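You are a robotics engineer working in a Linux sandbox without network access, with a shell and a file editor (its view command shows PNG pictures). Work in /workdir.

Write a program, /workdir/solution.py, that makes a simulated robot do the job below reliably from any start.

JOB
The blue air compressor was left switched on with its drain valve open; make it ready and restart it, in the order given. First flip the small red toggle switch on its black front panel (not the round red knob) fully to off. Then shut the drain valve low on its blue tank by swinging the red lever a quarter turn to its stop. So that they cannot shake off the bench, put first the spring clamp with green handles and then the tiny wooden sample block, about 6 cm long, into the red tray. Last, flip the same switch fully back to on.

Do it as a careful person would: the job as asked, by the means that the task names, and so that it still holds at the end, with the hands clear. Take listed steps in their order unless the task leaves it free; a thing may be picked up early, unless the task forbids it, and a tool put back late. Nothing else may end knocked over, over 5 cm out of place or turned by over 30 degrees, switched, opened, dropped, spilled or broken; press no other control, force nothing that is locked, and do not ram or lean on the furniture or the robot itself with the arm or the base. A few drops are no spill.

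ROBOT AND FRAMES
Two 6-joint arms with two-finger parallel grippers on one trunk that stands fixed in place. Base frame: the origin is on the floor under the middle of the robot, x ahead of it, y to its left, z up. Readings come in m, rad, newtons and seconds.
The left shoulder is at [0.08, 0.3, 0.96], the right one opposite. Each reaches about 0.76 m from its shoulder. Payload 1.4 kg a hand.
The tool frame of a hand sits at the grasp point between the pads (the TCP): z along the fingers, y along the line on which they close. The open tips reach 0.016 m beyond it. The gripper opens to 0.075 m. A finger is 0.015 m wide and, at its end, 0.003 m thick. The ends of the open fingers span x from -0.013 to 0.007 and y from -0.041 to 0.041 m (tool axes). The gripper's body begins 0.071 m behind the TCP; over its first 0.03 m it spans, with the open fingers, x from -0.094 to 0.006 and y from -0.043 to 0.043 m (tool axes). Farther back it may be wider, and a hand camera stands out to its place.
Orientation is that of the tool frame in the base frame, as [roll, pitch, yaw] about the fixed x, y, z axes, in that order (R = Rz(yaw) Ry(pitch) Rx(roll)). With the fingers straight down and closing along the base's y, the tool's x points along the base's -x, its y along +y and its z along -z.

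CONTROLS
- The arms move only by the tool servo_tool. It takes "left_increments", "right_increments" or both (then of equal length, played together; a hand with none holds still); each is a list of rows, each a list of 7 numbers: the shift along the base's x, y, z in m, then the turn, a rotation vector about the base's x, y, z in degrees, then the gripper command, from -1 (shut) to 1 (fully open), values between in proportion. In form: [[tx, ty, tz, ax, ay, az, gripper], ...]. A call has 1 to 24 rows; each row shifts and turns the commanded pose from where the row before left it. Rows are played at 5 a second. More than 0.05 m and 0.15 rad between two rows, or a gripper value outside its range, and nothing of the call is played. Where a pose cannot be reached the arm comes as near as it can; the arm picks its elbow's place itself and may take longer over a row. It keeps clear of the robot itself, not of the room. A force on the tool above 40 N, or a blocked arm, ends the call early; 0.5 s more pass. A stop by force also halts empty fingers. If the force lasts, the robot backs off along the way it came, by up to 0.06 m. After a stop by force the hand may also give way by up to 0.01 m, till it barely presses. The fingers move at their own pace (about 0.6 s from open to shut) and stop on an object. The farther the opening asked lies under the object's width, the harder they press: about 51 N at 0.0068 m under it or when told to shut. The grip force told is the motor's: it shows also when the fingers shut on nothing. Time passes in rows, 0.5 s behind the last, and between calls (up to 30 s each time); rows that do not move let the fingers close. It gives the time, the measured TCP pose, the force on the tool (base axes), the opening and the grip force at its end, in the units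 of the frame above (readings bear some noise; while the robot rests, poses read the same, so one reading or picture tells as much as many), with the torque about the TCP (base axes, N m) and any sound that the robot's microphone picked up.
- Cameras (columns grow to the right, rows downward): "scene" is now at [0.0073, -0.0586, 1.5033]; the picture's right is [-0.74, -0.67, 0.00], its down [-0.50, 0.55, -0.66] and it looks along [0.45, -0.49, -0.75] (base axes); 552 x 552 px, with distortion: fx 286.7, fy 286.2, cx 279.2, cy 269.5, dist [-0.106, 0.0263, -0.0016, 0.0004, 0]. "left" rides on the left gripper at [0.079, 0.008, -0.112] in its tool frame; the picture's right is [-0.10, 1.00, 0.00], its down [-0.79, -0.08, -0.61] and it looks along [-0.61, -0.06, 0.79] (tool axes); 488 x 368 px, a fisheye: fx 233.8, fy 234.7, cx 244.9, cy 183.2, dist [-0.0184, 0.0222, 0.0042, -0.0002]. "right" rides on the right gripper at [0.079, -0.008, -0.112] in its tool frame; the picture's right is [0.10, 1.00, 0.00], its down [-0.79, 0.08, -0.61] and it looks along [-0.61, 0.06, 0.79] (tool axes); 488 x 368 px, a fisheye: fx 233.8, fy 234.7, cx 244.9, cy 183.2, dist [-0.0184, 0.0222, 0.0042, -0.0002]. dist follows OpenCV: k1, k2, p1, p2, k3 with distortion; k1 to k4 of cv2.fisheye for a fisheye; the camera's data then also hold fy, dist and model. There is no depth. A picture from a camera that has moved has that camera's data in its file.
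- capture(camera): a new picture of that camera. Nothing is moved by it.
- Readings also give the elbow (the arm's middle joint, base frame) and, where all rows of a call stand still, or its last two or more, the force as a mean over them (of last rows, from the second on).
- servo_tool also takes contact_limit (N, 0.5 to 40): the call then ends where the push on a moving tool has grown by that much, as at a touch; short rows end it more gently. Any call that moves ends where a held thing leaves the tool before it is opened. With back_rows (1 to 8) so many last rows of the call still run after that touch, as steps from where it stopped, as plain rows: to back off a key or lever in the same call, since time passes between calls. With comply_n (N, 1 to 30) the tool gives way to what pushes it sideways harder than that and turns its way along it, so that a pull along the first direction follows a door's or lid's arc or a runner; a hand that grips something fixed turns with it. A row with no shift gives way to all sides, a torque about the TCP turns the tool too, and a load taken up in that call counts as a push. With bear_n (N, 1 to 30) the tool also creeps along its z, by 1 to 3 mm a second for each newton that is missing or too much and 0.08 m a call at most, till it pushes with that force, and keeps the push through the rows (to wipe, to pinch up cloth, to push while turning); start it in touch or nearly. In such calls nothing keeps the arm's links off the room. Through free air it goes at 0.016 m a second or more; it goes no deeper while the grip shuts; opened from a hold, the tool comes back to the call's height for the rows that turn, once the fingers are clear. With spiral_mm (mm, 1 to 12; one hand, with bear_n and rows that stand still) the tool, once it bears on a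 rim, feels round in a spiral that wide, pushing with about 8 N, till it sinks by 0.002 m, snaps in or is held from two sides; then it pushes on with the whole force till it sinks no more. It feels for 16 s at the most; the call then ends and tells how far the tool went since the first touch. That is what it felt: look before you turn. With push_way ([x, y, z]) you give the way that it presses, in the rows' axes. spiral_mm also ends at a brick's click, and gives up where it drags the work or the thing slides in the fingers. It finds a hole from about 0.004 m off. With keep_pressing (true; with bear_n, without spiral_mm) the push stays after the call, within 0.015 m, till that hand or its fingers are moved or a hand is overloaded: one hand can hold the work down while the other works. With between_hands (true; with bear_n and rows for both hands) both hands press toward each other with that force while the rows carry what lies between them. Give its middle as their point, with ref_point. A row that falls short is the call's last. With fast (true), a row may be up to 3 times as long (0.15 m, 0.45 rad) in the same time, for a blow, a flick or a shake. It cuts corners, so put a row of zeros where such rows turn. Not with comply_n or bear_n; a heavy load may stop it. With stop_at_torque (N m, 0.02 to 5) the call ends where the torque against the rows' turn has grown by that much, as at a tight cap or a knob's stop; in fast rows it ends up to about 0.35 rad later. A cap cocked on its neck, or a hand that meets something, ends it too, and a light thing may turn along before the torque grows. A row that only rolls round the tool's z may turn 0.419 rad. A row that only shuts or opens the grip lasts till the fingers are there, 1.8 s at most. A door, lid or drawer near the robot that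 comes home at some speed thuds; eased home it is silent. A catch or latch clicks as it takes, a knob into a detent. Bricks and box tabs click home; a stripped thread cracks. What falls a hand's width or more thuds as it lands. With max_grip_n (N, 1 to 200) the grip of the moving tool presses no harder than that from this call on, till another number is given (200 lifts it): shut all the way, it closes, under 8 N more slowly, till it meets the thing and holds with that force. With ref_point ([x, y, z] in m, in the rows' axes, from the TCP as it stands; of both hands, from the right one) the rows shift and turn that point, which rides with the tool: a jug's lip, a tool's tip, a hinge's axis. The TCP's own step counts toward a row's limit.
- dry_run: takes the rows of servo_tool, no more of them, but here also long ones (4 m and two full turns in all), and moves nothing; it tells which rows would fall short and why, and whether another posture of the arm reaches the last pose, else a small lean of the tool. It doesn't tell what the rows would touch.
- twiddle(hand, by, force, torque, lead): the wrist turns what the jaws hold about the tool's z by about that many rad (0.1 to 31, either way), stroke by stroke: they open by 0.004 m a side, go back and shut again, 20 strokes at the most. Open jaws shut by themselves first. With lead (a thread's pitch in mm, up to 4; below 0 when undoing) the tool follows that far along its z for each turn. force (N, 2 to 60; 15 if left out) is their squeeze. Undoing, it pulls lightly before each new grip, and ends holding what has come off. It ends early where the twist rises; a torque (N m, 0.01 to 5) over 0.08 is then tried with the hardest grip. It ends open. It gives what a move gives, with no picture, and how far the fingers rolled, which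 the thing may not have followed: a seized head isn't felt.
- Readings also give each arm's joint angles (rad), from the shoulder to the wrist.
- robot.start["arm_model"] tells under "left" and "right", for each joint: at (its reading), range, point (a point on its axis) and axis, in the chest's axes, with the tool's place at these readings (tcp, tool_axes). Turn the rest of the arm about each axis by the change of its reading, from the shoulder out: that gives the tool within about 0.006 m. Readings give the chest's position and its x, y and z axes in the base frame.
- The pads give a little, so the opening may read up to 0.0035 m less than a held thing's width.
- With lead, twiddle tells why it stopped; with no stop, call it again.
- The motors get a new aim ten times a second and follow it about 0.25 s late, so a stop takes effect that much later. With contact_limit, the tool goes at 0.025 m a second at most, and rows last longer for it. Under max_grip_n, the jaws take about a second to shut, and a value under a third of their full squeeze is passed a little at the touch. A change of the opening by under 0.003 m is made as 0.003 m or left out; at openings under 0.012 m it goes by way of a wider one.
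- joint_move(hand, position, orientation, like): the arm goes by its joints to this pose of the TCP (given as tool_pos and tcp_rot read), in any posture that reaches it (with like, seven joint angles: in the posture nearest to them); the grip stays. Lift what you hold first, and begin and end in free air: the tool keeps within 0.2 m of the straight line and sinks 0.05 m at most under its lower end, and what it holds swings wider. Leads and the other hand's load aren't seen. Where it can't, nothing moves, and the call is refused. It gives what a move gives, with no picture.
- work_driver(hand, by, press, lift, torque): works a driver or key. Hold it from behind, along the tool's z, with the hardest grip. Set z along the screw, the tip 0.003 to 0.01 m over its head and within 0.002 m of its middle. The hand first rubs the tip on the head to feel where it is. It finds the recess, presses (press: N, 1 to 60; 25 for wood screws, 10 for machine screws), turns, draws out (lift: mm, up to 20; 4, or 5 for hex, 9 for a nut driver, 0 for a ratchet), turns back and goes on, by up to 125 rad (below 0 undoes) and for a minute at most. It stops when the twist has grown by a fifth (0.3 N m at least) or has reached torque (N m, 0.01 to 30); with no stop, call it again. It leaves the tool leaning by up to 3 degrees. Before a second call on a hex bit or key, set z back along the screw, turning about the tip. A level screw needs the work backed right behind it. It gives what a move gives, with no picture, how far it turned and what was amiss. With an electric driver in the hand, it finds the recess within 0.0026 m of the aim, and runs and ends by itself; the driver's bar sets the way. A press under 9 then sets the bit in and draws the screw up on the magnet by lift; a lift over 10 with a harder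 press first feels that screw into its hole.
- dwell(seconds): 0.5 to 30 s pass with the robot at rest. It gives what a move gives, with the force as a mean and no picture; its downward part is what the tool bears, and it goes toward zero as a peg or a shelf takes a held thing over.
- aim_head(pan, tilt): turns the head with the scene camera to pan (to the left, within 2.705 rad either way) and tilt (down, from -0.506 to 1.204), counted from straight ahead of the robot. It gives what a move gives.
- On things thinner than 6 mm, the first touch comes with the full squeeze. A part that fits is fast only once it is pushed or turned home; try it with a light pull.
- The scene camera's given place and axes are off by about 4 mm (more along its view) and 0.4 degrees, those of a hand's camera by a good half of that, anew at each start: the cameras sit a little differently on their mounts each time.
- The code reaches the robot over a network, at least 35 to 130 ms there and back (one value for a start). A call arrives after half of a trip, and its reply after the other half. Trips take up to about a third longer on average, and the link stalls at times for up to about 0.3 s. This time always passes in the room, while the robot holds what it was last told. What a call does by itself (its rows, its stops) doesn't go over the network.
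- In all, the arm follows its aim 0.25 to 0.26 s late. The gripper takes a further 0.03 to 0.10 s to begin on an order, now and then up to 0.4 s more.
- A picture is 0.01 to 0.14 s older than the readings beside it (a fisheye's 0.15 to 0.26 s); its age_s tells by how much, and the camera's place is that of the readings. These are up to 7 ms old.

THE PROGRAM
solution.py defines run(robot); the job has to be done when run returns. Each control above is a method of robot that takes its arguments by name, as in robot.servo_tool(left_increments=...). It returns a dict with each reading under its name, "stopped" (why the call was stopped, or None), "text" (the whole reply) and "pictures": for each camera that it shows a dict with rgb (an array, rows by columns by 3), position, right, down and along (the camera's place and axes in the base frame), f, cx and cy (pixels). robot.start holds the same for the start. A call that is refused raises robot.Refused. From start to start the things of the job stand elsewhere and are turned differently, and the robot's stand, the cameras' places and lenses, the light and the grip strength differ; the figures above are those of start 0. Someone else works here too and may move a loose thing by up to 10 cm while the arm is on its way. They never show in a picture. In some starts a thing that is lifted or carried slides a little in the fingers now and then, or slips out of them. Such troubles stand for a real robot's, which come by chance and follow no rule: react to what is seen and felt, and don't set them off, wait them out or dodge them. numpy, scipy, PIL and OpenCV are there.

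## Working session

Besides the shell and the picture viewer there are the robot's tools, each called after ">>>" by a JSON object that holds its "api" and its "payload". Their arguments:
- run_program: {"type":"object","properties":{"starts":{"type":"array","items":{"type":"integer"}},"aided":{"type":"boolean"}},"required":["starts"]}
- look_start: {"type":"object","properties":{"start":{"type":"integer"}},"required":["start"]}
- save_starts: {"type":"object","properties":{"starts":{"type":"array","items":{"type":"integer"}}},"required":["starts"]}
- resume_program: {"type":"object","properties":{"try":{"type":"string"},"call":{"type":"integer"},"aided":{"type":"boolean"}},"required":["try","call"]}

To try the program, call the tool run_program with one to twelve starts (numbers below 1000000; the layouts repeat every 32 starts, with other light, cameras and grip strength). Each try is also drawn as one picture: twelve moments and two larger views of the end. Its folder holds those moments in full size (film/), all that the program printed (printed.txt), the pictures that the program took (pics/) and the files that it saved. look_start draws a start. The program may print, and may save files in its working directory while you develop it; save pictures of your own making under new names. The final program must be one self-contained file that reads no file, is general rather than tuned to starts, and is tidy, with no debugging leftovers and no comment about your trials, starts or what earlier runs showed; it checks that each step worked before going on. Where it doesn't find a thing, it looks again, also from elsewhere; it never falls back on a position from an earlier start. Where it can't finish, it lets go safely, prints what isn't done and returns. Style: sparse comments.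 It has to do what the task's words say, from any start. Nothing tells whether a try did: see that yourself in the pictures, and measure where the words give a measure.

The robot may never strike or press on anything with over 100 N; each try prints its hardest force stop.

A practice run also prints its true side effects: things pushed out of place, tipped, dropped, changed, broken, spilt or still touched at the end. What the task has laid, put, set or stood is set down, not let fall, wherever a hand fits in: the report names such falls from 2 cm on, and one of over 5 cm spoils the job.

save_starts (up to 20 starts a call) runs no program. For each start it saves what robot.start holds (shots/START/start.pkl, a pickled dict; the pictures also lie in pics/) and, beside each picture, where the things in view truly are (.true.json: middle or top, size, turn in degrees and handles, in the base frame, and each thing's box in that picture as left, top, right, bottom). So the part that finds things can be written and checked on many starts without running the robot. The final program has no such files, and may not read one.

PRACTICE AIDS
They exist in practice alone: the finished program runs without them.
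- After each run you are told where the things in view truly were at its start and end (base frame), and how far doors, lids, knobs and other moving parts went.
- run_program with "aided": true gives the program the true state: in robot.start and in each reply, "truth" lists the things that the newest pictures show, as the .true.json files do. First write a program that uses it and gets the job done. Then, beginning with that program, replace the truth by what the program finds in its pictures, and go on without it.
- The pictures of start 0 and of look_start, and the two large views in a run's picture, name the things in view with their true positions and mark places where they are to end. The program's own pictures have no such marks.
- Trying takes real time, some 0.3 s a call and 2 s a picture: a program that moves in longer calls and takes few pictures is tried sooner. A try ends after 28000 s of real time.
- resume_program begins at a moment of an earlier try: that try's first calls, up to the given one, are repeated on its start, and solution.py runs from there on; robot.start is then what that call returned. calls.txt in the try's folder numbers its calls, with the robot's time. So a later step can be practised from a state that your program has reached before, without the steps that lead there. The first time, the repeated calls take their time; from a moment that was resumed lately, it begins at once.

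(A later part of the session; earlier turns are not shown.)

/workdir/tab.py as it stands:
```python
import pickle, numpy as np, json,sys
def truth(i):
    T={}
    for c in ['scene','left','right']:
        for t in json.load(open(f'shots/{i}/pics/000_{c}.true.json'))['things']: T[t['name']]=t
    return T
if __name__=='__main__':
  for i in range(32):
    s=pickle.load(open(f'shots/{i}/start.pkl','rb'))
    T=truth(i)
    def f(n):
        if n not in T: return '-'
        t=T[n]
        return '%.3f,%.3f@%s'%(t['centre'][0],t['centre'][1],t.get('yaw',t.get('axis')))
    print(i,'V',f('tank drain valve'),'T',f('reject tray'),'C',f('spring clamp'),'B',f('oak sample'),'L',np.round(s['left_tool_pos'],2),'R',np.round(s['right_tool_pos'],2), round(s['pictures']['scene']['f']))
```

View /workdir/pics/sheet0.png

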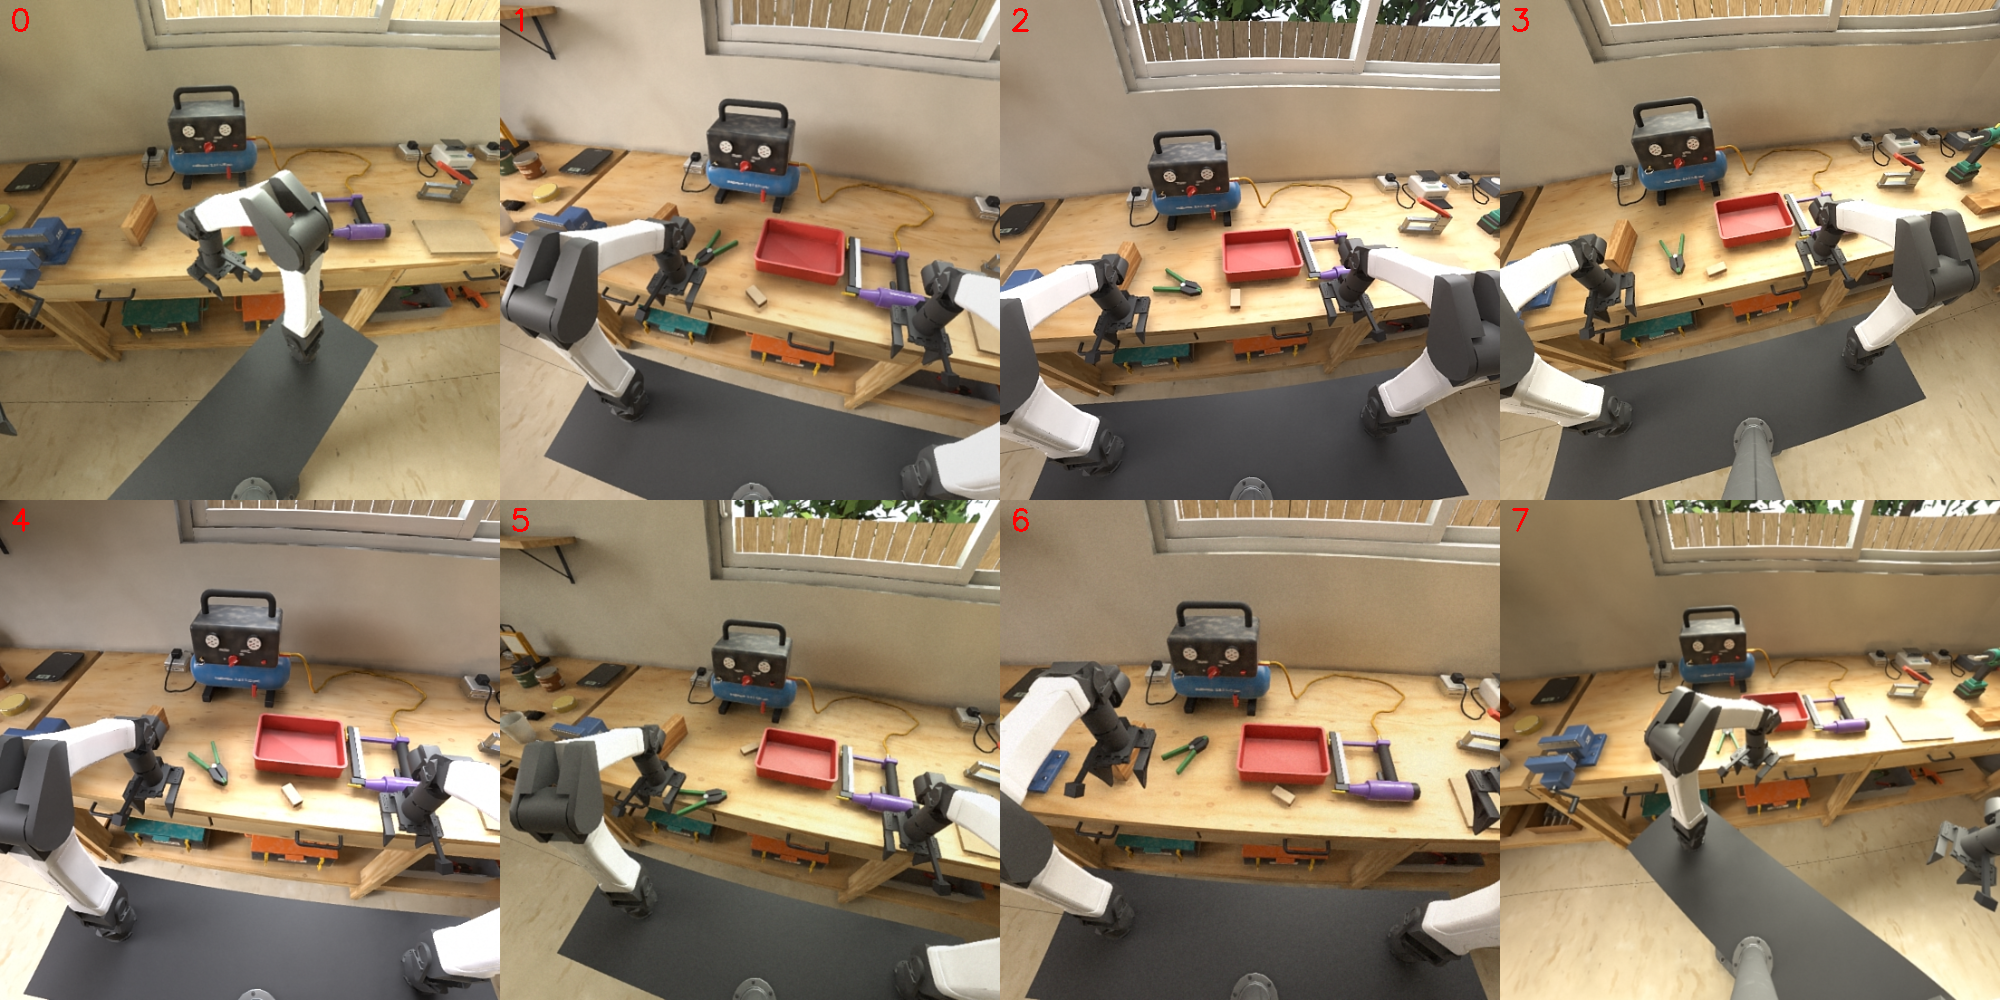

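```bash
cd /workdir; python3 -c "
import pickle,cv2,numpy as np
s=pickle.load(open('shots/4/start.pkl','rb'))
im=s['pictures']['scene']['rgb'][:,:,::-1]
cv2.imwrite('pics/z.png',cv2.resize(im[80:370,150:450],None,fx=4,fy=4,interpolation=cv2.INTER_CUBIC))
"
```

```text
(no output)
```

View /workdir/pics/z.png

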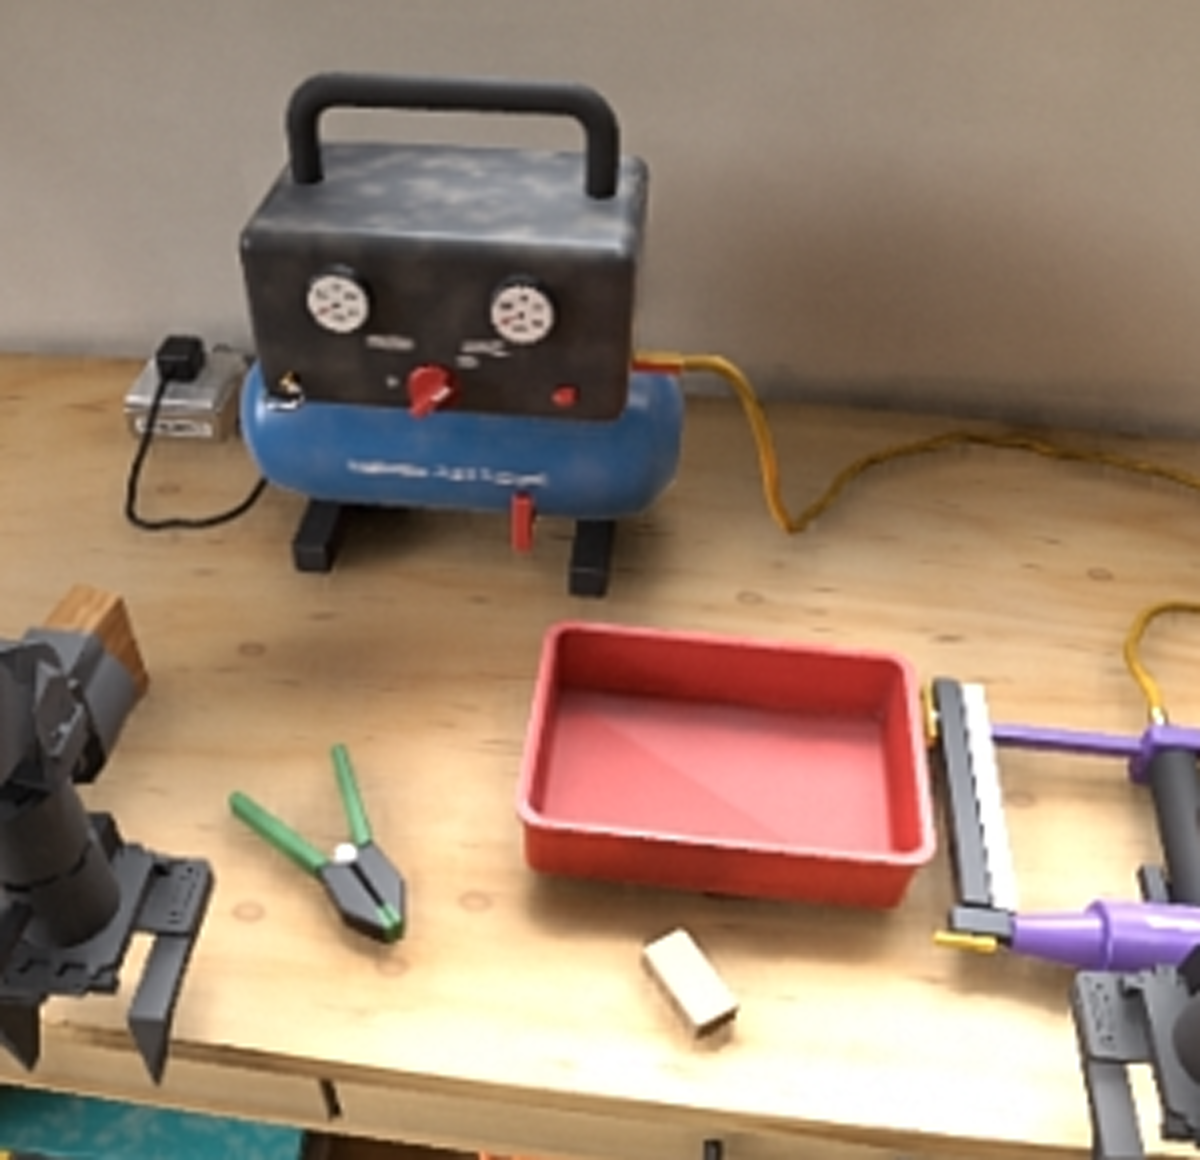

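```bash
cd /workdir; python3 -c "
import pickle,cv2,numpy as np
ims=[]
for i in [10,12,13,16,17,18,19,20,21,26,29,30]:
    s=pickle.load(open(f'shots/{i}/start.pkl','rb'))
    im=s['pictures']['scene']['rgb'][40:420,:,::-1].copy()
    cv2.putText(im,str(i),(10,30),0,1,(0,0,255),2)
    ims.append(im)
cv2.imwrite('pics/z.png',np.vstack([np.hstack(ims[k:k+3]) for k in range(0,12,3)]))
"; cat > tab2.py <<'E'
from tab import *
names={}
for i in range(32):
    T=truth(i)
    v=T['tank drain valve']; a=-np.array(v['axis'][:2]); a/=np.linalg.norm(a); l=np.array([-a[1],a[0]])
    p=np.array(v['pivot'][:2])
    for n,t in T.items():
        c=np.array(t['centre'][:2])-p
        names.setdefault(n,[]).append((round(float(c@a),3),round(float(c@l),3),t['centre'][2], (t['yaw']-round(np.degrees(np.arctan2(a[1],a[0])))) if 'yaw' in t else None,t.get('size')))
for n,v in names.items():
    if n in('spring clamp','oak sample'): print(n,[x[:2] for x in v])
    elif n!='spring clamp handle':
        print(n,len(v),set((round(x[0],2),round(x[1],2),x[2],x[3],str(x[4])) for x in v))
E
python3 tab2.py
```

```text
tank drain valve 32 {(-0.0, -0.0, 0.951, None, 'None')}
spring clamp [(-0.366, 0.019), (-0.236, 0.088), (-0.247, 0.101), (-0.255, 0.102), (-0.256, 0.066), (-0.369, 0.106), (-0.162, 0.143), (-0.276, 0.059), (-0.232, 0.171), (-0.245, 0.096), (-0.299, 0.073), (-0.345, 0.127), (-0.285, 0.169), (-0.35, 0.154), (-0.249, 0.12), (-0.27, 0.158), (-0.227, 0.08), (-0.364, 0.063), (-0.316, 0.109), (-0.234, 0.098), (-0.374, 0.016), (-0.201, 0.113), (-0.27, 0.112), (-0.201, 0.094), (-0.293, 0.097), (-0.241, 0.082), (-0.294, 0.213), (-0.193, 0.14), (-0.184, 0.095), (-0.195, 0.119), (-0.183, 0.167), (-0.17, 0.151)]
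reject tray 32 {(-0.2, -0.14, 0.91, 98.0, '[0.24, 0.17, 0.06]'), (-0.18, -0.15, 0.91, 90.0, '[0.24, 0.17, 0.06]'), (-0.23, -0.18, 0.91, 0.0, '[0.24, 0.17, 0.06]')}
oak sample [(-0.333, -0.118), (-0.354, -0.062), (-0.331, -0.061), (-0.344, 0.0), (-0.338, -0.143), (-0.164, 0.011), (-0.31, -0.158), (-0.38, -0.163), (-0.349, -0.095), (-0.379, -0.124), (-0.315, -0.154), (-0.34, -0.061), (-0.306, -0.144), (-0.348, 0.036), (-0.355, -0.062), (-0.389, -0.074), (-0.313, -0.083), (-0.338, -0.085), (-0.355, -0.156), (-0.324, -0.114), (-0.337, -0.159), (-0.329, -0.018), (-0.353, 0.059), (-0.322, -0.056), (-0.384, -0.02), (-0.216, 0.051), (-0.321, -0.109), (-0.37, -0.097), (-0.38, -0.013), (-0.335, -0.168), (-0.304, -0.115)]
vise screw 15 {(-0.49, 0.56, 0.888, None, 'None')}
pulls drawer 28 {(-0.18, -0.23, 0.761, None, 'None')}
newel block 31 {(-0.21, 0.29, 0.924, -10.0, '[0.16, 0.038, 0.089]')}
nailer magazine 32 {(-0.18, -0.31, 0.904, None, 'None')}
vise jaw 13 {(-0.42, 0.59, 0.955, None, 'None')}
compressor switch 29 {(-0.01, -0.03, 1.064, None, 'None')}
nailer trigger 16 {(-0.25, -0.42, 0.906, None, 'None')}
brad nailer 28 {(-0.2, -0.4, 0.906, 90.0, '[0.22, 0.226, 0.052]'), (-0.2, -0.41, 0.906, 90.0, '[0.22, 0.226, 0.052]')}
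nailer safety nose 24 {(-0.3, -0.3, 0.906, None, 'None')}
niche back 16 {(-0.31, -0.76, 0.886, -93.0, '[0.24, 0.15, 0.012]')}
nailer magazine catch 17 {(-0.12, -0.3, 0.906, None, 'None')}
hinges drawer 27 {(-0.18, 0.38, 0.761, None, 'None')}
safety valve ring 4 {(-0.01, 0.16, 1.058, None, 'None')}
air regulator knob 2 {(-0.01, 0.06, 1.058, None, 'None')}
mixing cup 1 {(-0.32, 0.9, 0.93, -90.0, '[0.092, 0.09, 0.1]')}
```

View /workdir/pics/z.png

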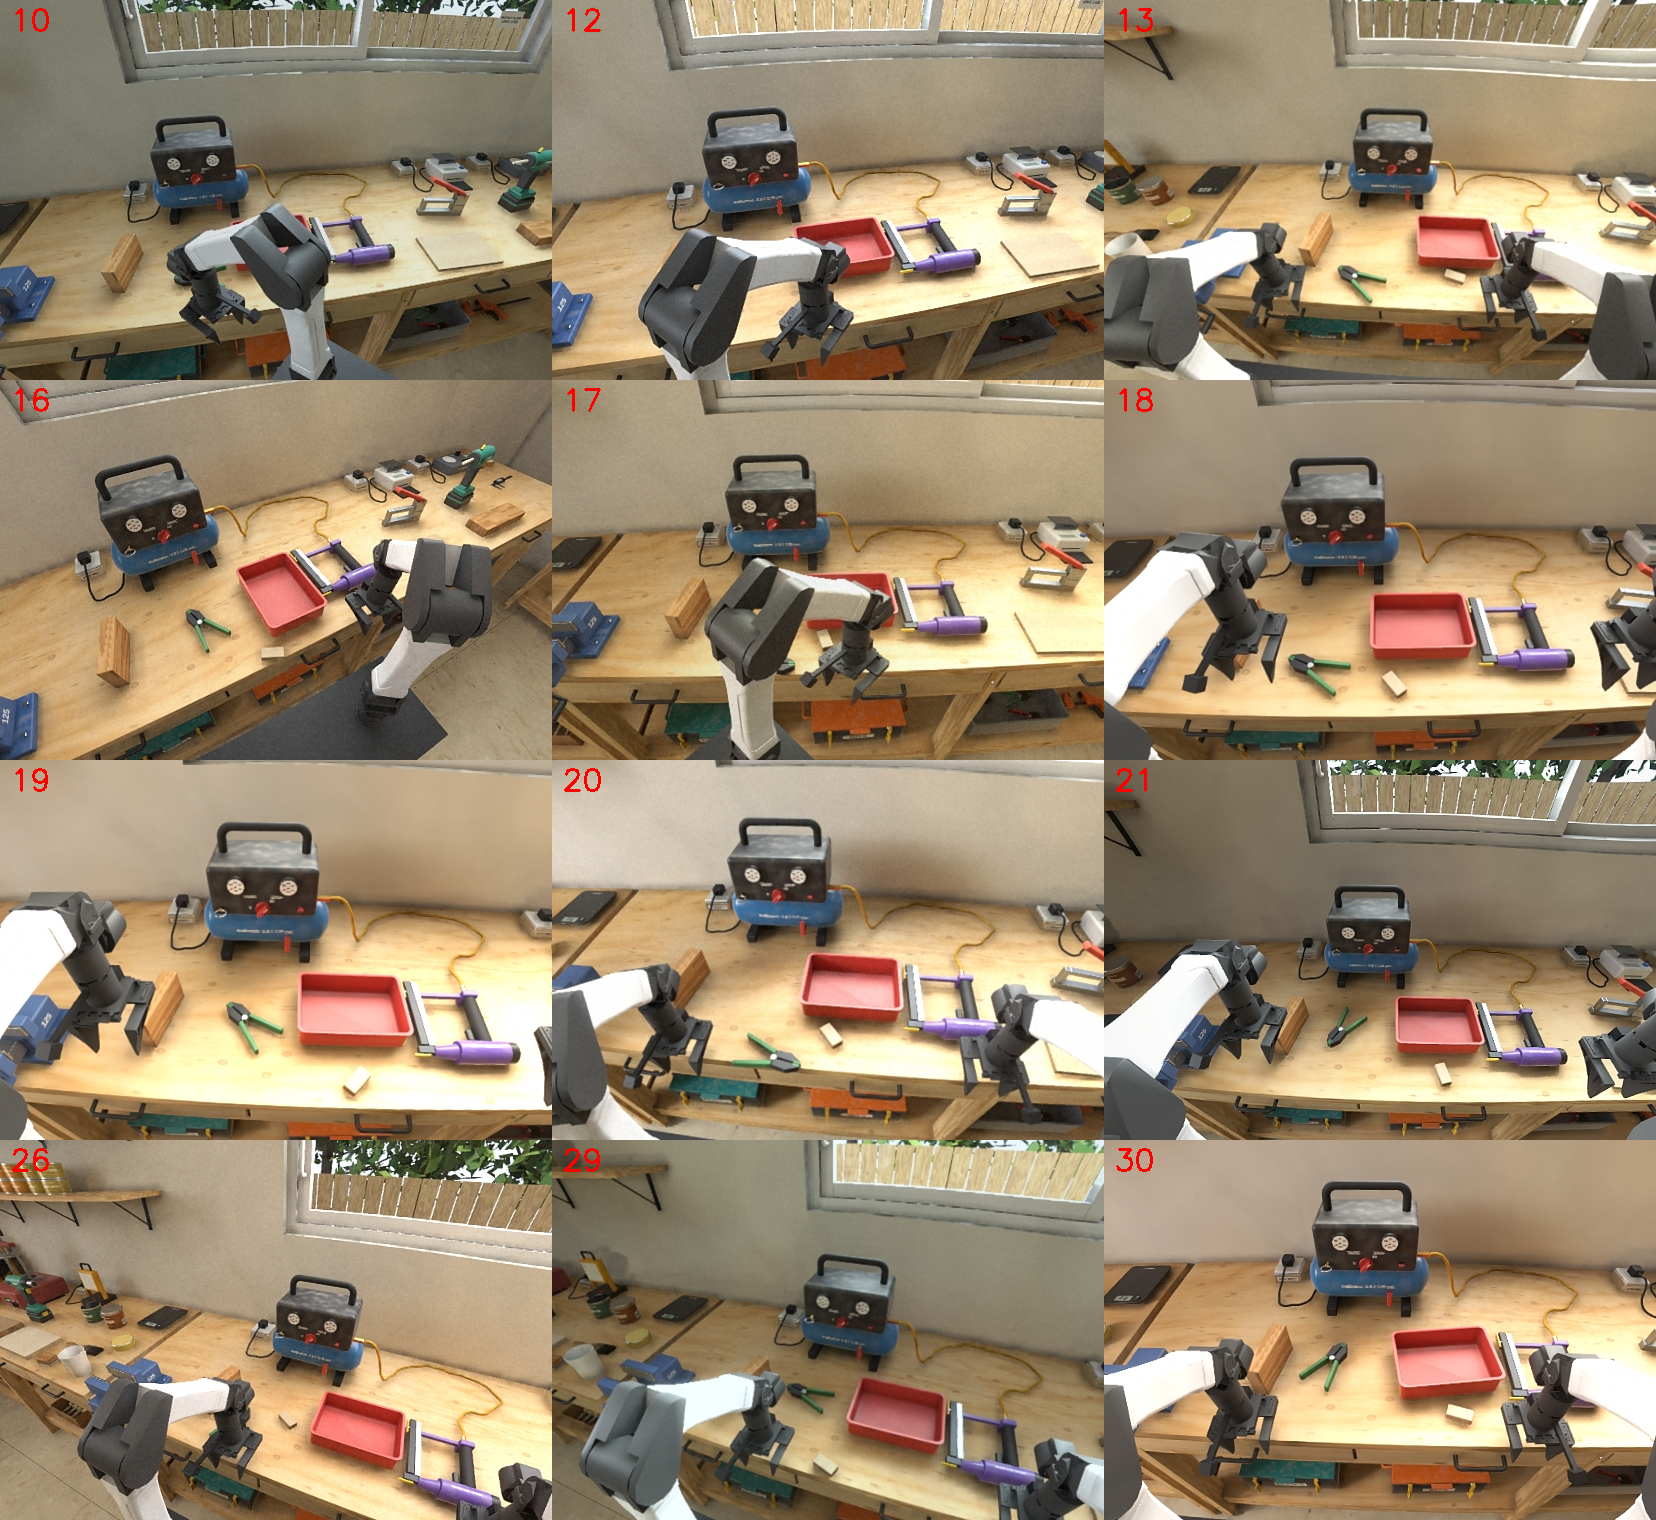

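```bash
mkdir -p /workdir/dev; cd /workdir
cat > dev/kin.py <<'E'
import numpy as np, pickle
from scipy.spatial.transform import Rotation as Rot
class Arm:
    def __init__(s,model,chest):
        idx=[i for i,r in enumerate(model['range']) if r[1]>r[0]]
        s.idx=idx
        s.at=np.array(model['at'])[idx]; s.rng=np.array(model['range'])[idx]
        s.pt=np.array(model['point'])[idx]+chest; s.ax=np.array(model['axis'])[idx]; s.ax/=np.linalg.norm(s.ax,axis=1)[:,None]
        s.p0=np.array(model['tcp'])+chest; s.R0=Rot.from_matrix(np.array(model['tool_axes']).T).as_matrix()
    def fk(s,q,full=False):
        R=np.eye(3); t=np.zeros(3); P=[];A=[]
        for k in range(6):
            P.append(R@s.pt[k]+t); A.append(R@s.ax[k])
            Rk=Rot.from_rotvec(s.ax[k]*(q[k]-s.at[k])).as_matrix()
            t=t+R@(s.pt[k]-Rk@s.pt[k]); R=R@Rk
        if full: return R@s.p0+t,R@s.R0,np.array(P),np.array(A)
        return R@s.p0+t,R@s.R0
    def ik(s,p,R,q0=None,n=60):
        q=(s.at if q0 is None else q0).copy()
        for _ in range(n):
            pp,RR,P,A=s.fk(q,True)
            e=np.r_[p-pp,0.2*Rot.from_matrix(R@RR.T).as_rotvec()]
            if np.linalg.norm(e)<1e-5: break
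            J=np.vstack([np.cross(A,pp-P).T,0.2*A.T])
            dq=J.T@np.linalg.solve(J@J.T+1e-4*np.eye(6),e)
            q=np.clip(q+dq*min(1,0.4/np.abs(dq).max()),s.rng[:,0],s.rng[:,1])
        return q,np.linalg.norm(e)
def tool(yaw,pitch,roll=0):
    # pitch 90 = straight down
    R0=np.array([[0,0,1],[0,1,0],[-1,0,0.]])
    return Rot.from_euler('ZY',[yaw,pitch],degrees=True).as_matrix()@R0@Rot.from_euler('z',roll,degrees=True).as_matrix()
if __name__=='__main__':
    s=pickle.load(open('/workdir/shots/3/start.pkl','rb'))
    np.set_printoptions(precision=3,suppress=True)
    print(tool(0,90))
    L=Arm(s['arm_model']['left'],np.array(s['chest position'])); Rr=Arm(s['arm_model']['right'],np.array(s['chest position']))
    for nm,arm,p in [('L valve',L,[0.73,0.01,0.962]),('L valve end',L,[0.73,-0.02,0.932]),('R valve',Rr,[0.73,0.01,0.962]),('R switch',Rr,[0.718,-0.02,1.075]),('L switch',L,[0.718,-0.02,1.075])]:
        p=np.array(p); d=p-arm.pt[0]; y0=np.degrees(np.arctan2(d[1],d[0]))
        print(nm,round(y0))
        for roll in (-90,0,90):
            for dy in (-20,-10,0,10,20):
                out=[]
                for pitch in (0,10,20,30,40,50):
                    q,e=arm.ik(p,tool(y0+dy,pitch,roll))
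                    out.append('%.2f'%q[2] if e<1e-3 else ' -- ')
                print('  roll',roll,'dyaw',dy,*out)
E
python3 dev/kin.py | head -60
```

```text
[[-1.  0.  0.]
 [ 0.  1.  0.]
 [-0.  0. -1.]]
L valve -23
  roll -90 dyaw -20 0.69 0.58  --   --   --   -- 
  roll -90 dyaw -10 0.94 0.88 0.63  --   --   -- 
  roll -90 dyaw 0 1.08 1.02 0.84  --   --   -- 
  roll -90 dyaw 10 1.14 1.09 0.92 0.50  --   -- 
  roll -90 dyaw 20 1.14 1.09 0.92 0.49  --   -- 
  roll 0 dyaw -20 0.94 0.73  --   --   --   -- 
  roll 0 dyaw -10 1.04 0.86  --   --   --   -- 
  roll 0 dyaw 0 1.07 0.89 0.38  --   --   -- 
  roll 0 dyaw 10 1.04 0.85  --   --   --   -- 
  roll 0 dyaw 20 0.94 0.73  --   --   --   -- 
  roll 90 dyaw -20 1.14 1.09 0.92 0.49  --   -- 
  roll 90 dyaw -10 1.14 1.09 0.92 0.50  --   -- 
  roll 90 dyaw 0 1.08 1.02 0.84  --   --   -- 
  roll 90 dyaw 10 0.94 0.88 0.64  --   --   -- 
  roll 90 dyaw 20 0.69 0.58  --   --   --   -- 
L valve end -26
  roll -90 dyaw -20 0.28  --   --   --   --   -- 
  roll -90 dyaw -10 0.78 0.73 0.41  --   --   -- 
  roll -90 dyaw 0 0.94 0.91 0.72  --   --   -- 
  roll -90 dyaw 10 1.01 0.98 0.82  --   --   -- 
  roll -90 dyaw 20 1.01 0.98 0.81  --   --   -- 
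  roll 0 dyaw -20 0.81 0.58  --   --   --   -- 
  roll 0 dyaw -10 0.93 0.74  --   --   --   -- 
  roll 0 dyaw 0 0.97 0.79  --   --   --   -- 
  roll 0 dyaw 10 0.93 0.74  --   --   --   -- 
  roll 0 dyaw 20 0.81 0.58  --   --   --   -- 
  roll 90 dyaw -20 1.01 0.98 0.82  --   --   -- 
  roll 90 dyaw -10 1.01 0.98 0.82  --   --   -- 
  roll 90 dyaw 0 0.94 0.91 0.72  --   --   -- 
  roll 90 dyaw 10 0.78 0.73 0.41  --   --   -- 
  roll 90 dyaw 20 0.28  --   --   --   --   -- 
R valve 25
  roll -90 dyaw -20 0.53 0.24  --   --   --   -- 
  roll -90 dyaw -10 0.85 0.77 0.43  --   --   -- 
  roll -90 dyaw 0 1.00 0.94 0.72  --   --   -- 
  roll -90 dyaw 10 1.06 1.01 0.82  --   --   -- 
  roll -90 dyaw 20 1.06 1.01 0.82  --   --   -- 
  roll 0 dyaw -20 0.84 0.58  --   --   --   -- 
  roll 0 dyaw -10 0.96 0.74  --   --   --   -- 
  roll 0 dyaw 0 0.99 0.79  --   --   --   -- 
  roll 0 dyaw 10 0.96 0.74  --   --   --   -- 
  roll 0 dyaw 20 0.84 0.58  --   --   --   -- 
  roll 90 dyaw -20 1.06 1.01 0.82  --   --   -- 
  roll 90 dyaw -10 1.06 1.01 0.82  --   --   -- 
  roll 90 dyaw 0 1.00 0.94 0.72  --   --   -- 
  roll 90 dyaw 10 0.85 0.77 0.42  --   --   -- 
  roll 90 dyaw 20 0.52 0.24  --   --   --   -- 
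R switch 23
  roll -90 dyaw -20 0.72 0.24  --   --   --   -- 
  roll -90 dyaw -10 0.96 0.76  --   --   --   -- 
  roll -90 dyaw 0 1.09 0.93 0.54  --   --   -- 
  roll -90 dyaw 10 1.15 1.00 0.67  --   --   -- 
  roll -90 dyaw 20 1.14 0.99 0.66  --   --   -- 
  roll 0 dyaw -20 0.83  --   --   --   --   -- 
  roll 0 dyaw -10 0.94 0.55  --   --   --   -- 
  roll 0 dyaw 0 0.98 0.62  --   --   --   -- 
```

```bash
cd /workdir; cat > solution.py <<'E'
import numpy as np, pickle, os
from scipy.spatial.transform import Rotation as Rot
LOG=[]
def tool(yaw,pitch,roll=0):
    R0=np.array([[0,0,1],[0,1,0],[-1,0,0.]])
    return Rot.from_euler('ZY',[yaw,pitch],degrees=True).as_matrix()@R0@Rot.from_euler('z',roll,degrees=True).as_matrix()
def run(robot):
    print(os.getcwd(), [a for a in dir(robot) if not a.startswith('_')])
    st={'r':robot.start}
    cmd={h:[np.array(robot.start[h+'_tool_pos']),Rot.from_euler('xyz',robot.start[h+'_tcp_rot']).as_matrix()] for h in('left','right')}
    def go(h,p,R,g=1,**kw):
        p=np.array(p,float); d=p-cmd[h][0]; w=Rot.from_matrix(R@cmd[h][1].T).as_rotvec()
        n=int(max(1,np.ceil(np.linalg.norm(d)/0.03),np.ceil(np.linalg.norm(w)/0.12)))
        rows=[list(d/n)+list(np.degrees(w)/n)+[g]]*n
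        r=robot.servo_tool(**{h+'_increments':rows},**kw)
        cmd[h]=[p,R]; st['r']=r; LOG.append(('go',h,p,R,r))
        Rm=Rot.from_euler('xyz',r[h+'_tcp_rot']).as_matrix()
        print(h,'t',r['t'],'err',np.round((np.array(r[h+'_tool_pos'])-p)*1000,1),np.round(np.degrees(Rot.from_matrix(Rm@R.T).as_rotvec()),1),r[h+'_ft_force'],r['stopped'],list(r['pictures']))
        return r
    def cap(c):
        r=robot.capture(camera=c); LOG.append(('cap',c,r)); return r
    r=go('left',[0.31,0.3,1.05],tool(0,90)); print(r['text'])
    go('right',[0.31,-0.3,1.05],tool(0,90))
    go('left',[0.5,0.2,1.1],tool(-15,45))
    r=cap('left'); print(r.keys(), r['text'])
    go('left',[0.62,0.15,1.08],tool(-15,25),g=-1)
    cap('left');cap('scene')
    go('left',[0.69,0.09,1.075],tool(-18,20),g=-1)
    cap('left');cap('scene')
    go('left',[0.64,0.12,1.06],tool(-18,20,-90),g=-1)
    cap('left');cap('scene')
    go('left',[0.69,0.11,0.98],tool(-18,25,-90),g=-1)
    cap('left');cap('scene')
    go('left',[0.62,0.12,1.06],tool(-18,20,0),g=-1)
    go('left',[0.62,0.12,1.06],tool(-18,20,90),g=-1)
    go('left',[0.69,0.11,0.98],tool(-18,25,90),g=-1)
    cap('left');cap('scene')
    go('right',[0.45,-0.2,1.12],tool(40,45),g=1)
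    cap('right')
    r=robot.dry_run(left_increments=[[0.2,0,0,0,0,0,1]]); print(r)
    r=robot.aim_head(pan=0.1,tilt=0.7); print(r['text'],list(r['pictures']))
    pickle.dump(LOG,open('log.pkl','wb'))
E
```

```text
(no output)
```

>>> {"api": "run_program", "payload": {"starts": [4], "aided": true}}

```text
start 4: the program ran to its end; ended at 26 s after 25 calls; force stops 0; side effects: none; picture: runs/003_start4/film.png
truly, at the start (base frame, m): compressor switch middle [0.731, 0.08, 1.064], turned to 24.0 degrees (shut -24.0, open 24.0); tank drain valve middle [0.737, 0.11, 0.951], turned to 90.0 degrees (shut 0.0, open 90.0); spring clamp middle [0.484, 0.176, 0.89], turned -139.0 degrees; reject tray middle [0.558, -0.045, 0.91], turned 90.0 degrees; oak sample middle [0.402, -0.033, 0.889], turned -143.0 degrees; nailer safety nose middle [0.44, -0.192, 0.906], slid to -0.0 (shut 0.0, open 0.006); spring clamp handle middle [0.451, 0.2, 0.89], turned to -0.0 degrees (shut 0.0, open 38.0); nailer trigger middle [0.494, -0.315, 0.906], slid to -0.0 (shut 0.0, open 0.006); brad nailer middle [0.537, -0.295, 0.906], turned 90.0 degrees; newel block middle [0.53, 0.4, 0.924], turned -10.0 degrees; nailer magazine middle [0.56, -0.201, 0.904], slid to 0.0 (shut 0.0, open 0.11); pulls drawer middle [0.564, -0.123, 0.761], slid to 0.0 (shut 0.0, open 0.328); nailer magazine catch middle [0.625, -0.186, 0.906], turned to -0.0 degrees (shut 0.0, open 14.0); hinges drawer middle [0.564, 0.493, 0.761], slid to 0.0 (shut 0.0, open 0.328); niche back middle [0.43, -0.65, 0.886], turned -93.0 degrees
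truly, at the end (base frame, m): compressor switch middle [0.731, 0.08, 1.064], turned to 23.9 degrees (shut -24.0, open 24.0); tank drain valve middle [0.737, 0.11, 0.951], turned to 90.0 degrees (shut 0.0, open 90.0); spring clamp middle [0.484, 0.176, 0.89], turned -139.0 degrees; reject tray middle [0.558, -0.045, 0.91], turned 90.0 degrees; oak sample middle [0.402, -0.033, 0.889], turned -143.0 degrees; air regulator knob middle [0.735, 0.17, 1.058], turned to 45.0 degrees (shut -90.0, open 90.0); air compressor middle [0.827, 0.17, 1.057], turned -90.0 degrees; safety valve ring middle [0.725, 0.27, 1.058], slid to -0.0 (shut 0.0, open 0.008); nailer safety nose middle [0.44, -0.192, 0.906], slid to -0.0 (shut 0.0, open 0.006); nailer magazine middle [0.56, -0.201, 0.904], slid to 0.0 (shut 0.0, open 0.11); nailer trigger middle [0.494, -0.315, 0.906], slid to -0.0 (shut 0.0, open 0.006); brad nailer middle [0.537, -0.295, 0.906], turned 90.0 degrees; spring clamp handle middle [0.451, 0.2, 0.89], turned to -0.0 degrees (shut 0.0, open 38.0); nailer magazine catch middle [0.625, -0.186, 0.906], turned to -0.0 degrees (shut 0.0, open 14.0); pulls drawer middle [0.564, -0.123, 0.761], slid to 0.0 (shut 0.0, open 0.328); power cord middle [0.845, 0.4, 0.898]
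truly, parts that move: compressor switch turns from -24 (shut) to 24 (open) degrees: 24 at the start, 23.9 to 24 on the way, 23.9 at the end; tank drain valve turns from 0 (shut) to 90 (open) degrees: 90 at the start, 90 to 90 on the way, 90 at the end; nailer safety nose slides from 0 (shut) to 6 (open) mm: -0 at the start, -0 to -0 on the way, -0 at the end; spring clamp handle turns from 0 (shut) to 38 (open) degrees: -0 at the start, -0 to -0 on the way, -0 at the end; nailer trigger slides from 0 (shut) to 6 (open) mm: -0 at the start, -0 to -0 on the way, -0 at the end; nailer magazine slides from 0 (shut) to 110 (open) mm: 0 at the start, 0 to 0 on the way, 0 at the end; pulls drawer slides from 0 (shut) to 328 (open) mm: 0 at the start, 0 to 0 on the way, 0 at the end; nailer magazine catch turns from 0 (shut) to 14 (open) degrees: -0 at the start, -0 to -0 on the way, -0 at the end
ir compressor', 'centre': [0.827, 0.17, 1.057], 'size': [0.34, 0.186, 0.354], 'yaw': -90.0, 'tilt': 0, 'foot_top_z': [0.88, 1.234]}, {'name': 'safety valve ring', 'centre': [0.725, 0.27, 1.058], 'handles': [[0.706, 0.27, 1.058]], 'moves': 'slides', 'axis': [-1.0, 0.0, 0.0], 'now': -0.0, 'shut_open': [0.0, 0.008]}, {'name': 'nailer safety nose', 'centre': [0.44, -0.192, 0.906], 'moves': 'slides', 'axis': [0.0, -1.0, 0.0], 'now': -0.0, 'shut_open': [0.0, 0.006]}, {'name': 'nailer magazine', 'centre': [0.56, -0.201, 0.904], 'handles': [[0.645, -0.2, 0.906]], 'moves': 'slides', 'axis': [1.0, 0.0, 0.0], 'now': 0.0, 'shut_open': [0.0, 0.11]}, {'name': 'nailer trigger', 'centre': [0.494, -0.315, 0.906], 'handles': [[0.495, -0.308, 0.906]], 'moves': 'slides', 'axis': [0.0, -1.0, 0.0], 'now': -0.0, 'shut_open': [0.0, 0.006]}, {'name': 'brad nailer', 'centre': [0.537, -0.295, 0.906], 'size': [0.22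, 0.226, 0.052], 'yaw': 90.0, 'tilt': 0, 'foot_top_z': [0.88, 0.932]}, {'name': 'spring clamp handle', 'centre': [0.451, 0.2, 0.89], 'handles': [[0.487, 0.252, 0.89]], 'moves': 'turns', 'axis': [0.0, 0.0, -1.0], 'pivot': [0.46, 0.184, 0.89], 'now': -0.0, 'shut_open': [0.0, 38.0]}, {'name': 'nailer magazine catch', 'centre': [0.625, -0.186, 0.906], 'handles': [[0.64, -0.184, 0.906]], 'moves': 'turns', 'axis': [0.0, 0.0, -1.0], 'pivot': [0.618, -0.189, 0.906], 'now': -0.0, 'shut_open': [0.0, 14.0]}, {'name': 'pulls drawer', 'centre': [0.564, -0.123, 0.761], 'handles': [[0.319, -0.123, 0.778]], 'moves': 'slides', 'axis': [-1.0, 0.0, 0.0], 'now': 0.0, 'shut_open': [0.0, 0.328]}, {'name': 'power cord', 'centre': [0.845, 0.4, 0.898], 'corners': [[0.8, 0.37, 0.884], [0.905, 0.297, 0.9], [0.916, 0.45, 0.943], [0.788, 0.45, 0.884]], 'top_z': 0.946}], 'pictures': {}}
t: 25.9
left_tool_pos: [0.6893, 0.1075, 0.9694]
left_tcp_rot: [1.991, 0.004, 1.259]
left_ft_force: [-6.5, 1.9, 0.4]
left_torque: [-0.01, -0.09, 0.02]
left_width: 0.0
left_gripper_force: 43.4
left_joint angles: [0.379, 0.761, 0.0, 1.388, -0.155, 1.63, -1.539]
left_elbow: [0.2481, 0.2249, 1.1509]
right_tool_pos: [0.4478, -0.202, 1.1045]
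right_tcp_rot: [-3.14, 0.784, -2.454]
right_ft_force: [-0.6, -0.7, -0.1]
right_torque: [-0.03, 0.05, -0.04]
right_width: 0.0751
right_gripper_force: 0.1
right_joint angles: [0.134, 0.073, 0.0, 1.388, 0.979, 1.192, -0.414]
right_elbow: [0.0991, -0.295, 1.223]
chest position: [0.0, 0.0002, 0.96]
chest axes: [[1.0, 0.0, 0.0], [0.0, 1.0, 0.0], [0.0, 0.0, 1.0]]
head pan, tilt: [0.098, 0.702] []
```

```bash
cd /workdir; ls runs/003_start4 runs/003_start4/pics; cut -c1-330 runs/003_start4/printed.txt | grep -v '^\(left_\|right_\|chest\|head\)'; cat runs/003_start4/calls.txt | cut -c1-150 | head -8
```

```text
runs/003_start4:
calls.txt
film
film.png
log.pkl
pics
printed.txt
solution.py

runs/003_start4/pics:
000_left.json
000_left.png
000_right.json
000_right.png
000_scene.json
000_scene.png
005_left.json
005_left.png
007_left.json
007_left.png
008_scene.json
008_scene.png
010_left.json
010_left.png
011_scene.json
011_scene.png
013_left.json
013_left.png
014_scene.json
014_scene.png
016_left.json
016_left.png
017_scene.json
017_scene.png
022_left.json
022_left.png
023_scene.json
023_scene.png
025_right.json
025_right.png
/workdir/runs/003_start4 ['Refused', 'start']
left t 1.8 err [ -1.5   0.7 -16.4] [ 0.1 -0.4 -0.1] [-3.9, 0.5, -3.9] None []
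t: 1.8
left hand out of reach, approached as far as the arm can: row 6 (row 6: joint 4 at its end (1 is at the shoulder); short by 0.017 m and 0.0 rad)
left joints allow a turn about the tool's z of: [2.094, -2.094]
right t 3.5 err [ -2.1   0.3 -17.2] [ 0.2 -0.  -0. ] [-5.8, 0.3, -4.4] None []
left t 5.7 err [  0.3   1.  -12.7] [-0.3 -0.7  0.4] [3.1, -1.4, 3.2] None []
dict_keys(['stopped', 'text', 'taken', 'truth', 'pictures']) taken
left t 7.3 err [ -3.1   3.3 -17.9] [ 0.1  0.5 -0.3] [-7.7, 2.5, -2.6] None []
left t 8.8 err [  1.    2.  -10.2] [-0.4 -1.1 -0.1] [-9.5, 3.5, -3.1] None []
left t 12.3 err [  1.5  -2.3 -24.9] [0.4 0.8 0.3] [10.5, -3.0, 0.5] None []
left t 13.8 err [ -2.6  -2.4 -11.6] [-0.2 -0.8  0.2] [-8.4, 2.2, -0.3] None []
left t 17.3 err [  3.5  -0.9 -21.9] [-0.5  0.3  0.2] [9.1, -3.1, 0.6] None []
left t 20.8 err [  1.9  -0.1 -24.7] [-0.4  0.9  0. ] [3.9, -0.4, -2.5] None []
left t 22.2 err [ -0.8  -2.6 -11.3] [-0.5 -0.7  0.1] [-9.5, 3.6, 0.0] None []
right t 24.6 err [ -2.1  -2.5 -15.6] [-0.1  0.1 -0.7] [-4.4, -0.1, -2.4] None []
{'stopped': None, 'text': 'left hand would fall short: row 1 (row 1: the arm is stretched; short by 0.111 m and 0.0 rad; no clear posture reaches the last pose from here)', 'left hand would fall short': 'row 1 (row 1: the arm is stretched; short by 0.111 m and 0.0 rad; no clear posture reaches the last pose from here)', 'truth':
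t: 25.9
1 1.8 s servo_tool
2 3.5 s servo_tool
3 5.7 s servo_tool
4 5.8 s capture
5 7.3 s servo_tool
6 7.4 s capture
7 7.5 s capture
8 8.8 s servo_tool
```

```bash
cd /workdir; cat > dev/mont.py <<'E'
import sys,cv2,numpy as np,os
# usage: mont.py out cols scale files...
out=sys.argv[1]; cols=int(sys.argv[2]); sc=float(sys.argv[3]); ims=[]
for f in sys.argv[4:]:
    crop=None
    if ':' in f: f,c=f.split(':'); crop=list(map(int,c.split(',')))
    im=cv2.imread(f)
    if crop: im=im[crop[1]:crop[3],crop[0]:crop[2]]
    im=cv2.resize(im,None,fx=sc,fy=sc,interpolation=cv2.INTER_CUBIC if sc>1 else cv2.INTER_AREA)
    cv2.putText(im,'/'.join(f.split('/')[-3::2])[-28:],(4,14),0,0.5,(0,255,255),1)
    ims.append(im)
H=max(i.shape[0] for i in ims); W=max(i.shape[1] for i in ims)
rows=(len(ims)+cols-1)//cols
M=np.zeros((rows*H,cols*W,3),np.uint8)
for k,i in enumerate(ims): M[k//cols*H:k//cols*H+i.shape[0],k%cols*W:k%cols*W+i.shape[1]]=i
cv2.imwrite(out,M)
E
P=runs/003_start4/pics; python3 dev/mont.py pics/z.png 3 1.3 $P/005_left.png $P/007_left.png $P/010_left.png $P/013_left.png $P/016_left.png $P/022_left.png;  python3 dev/mont.py pics/z2.png 2 2.5 $P/011_scene.png:60,100,380,340 $P/014_scene.png:60,100,380,340 $P/017_scene.png:60,100,380,340 $P/023_scene.png:60,100,380,340
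```

```text
(no output)
```

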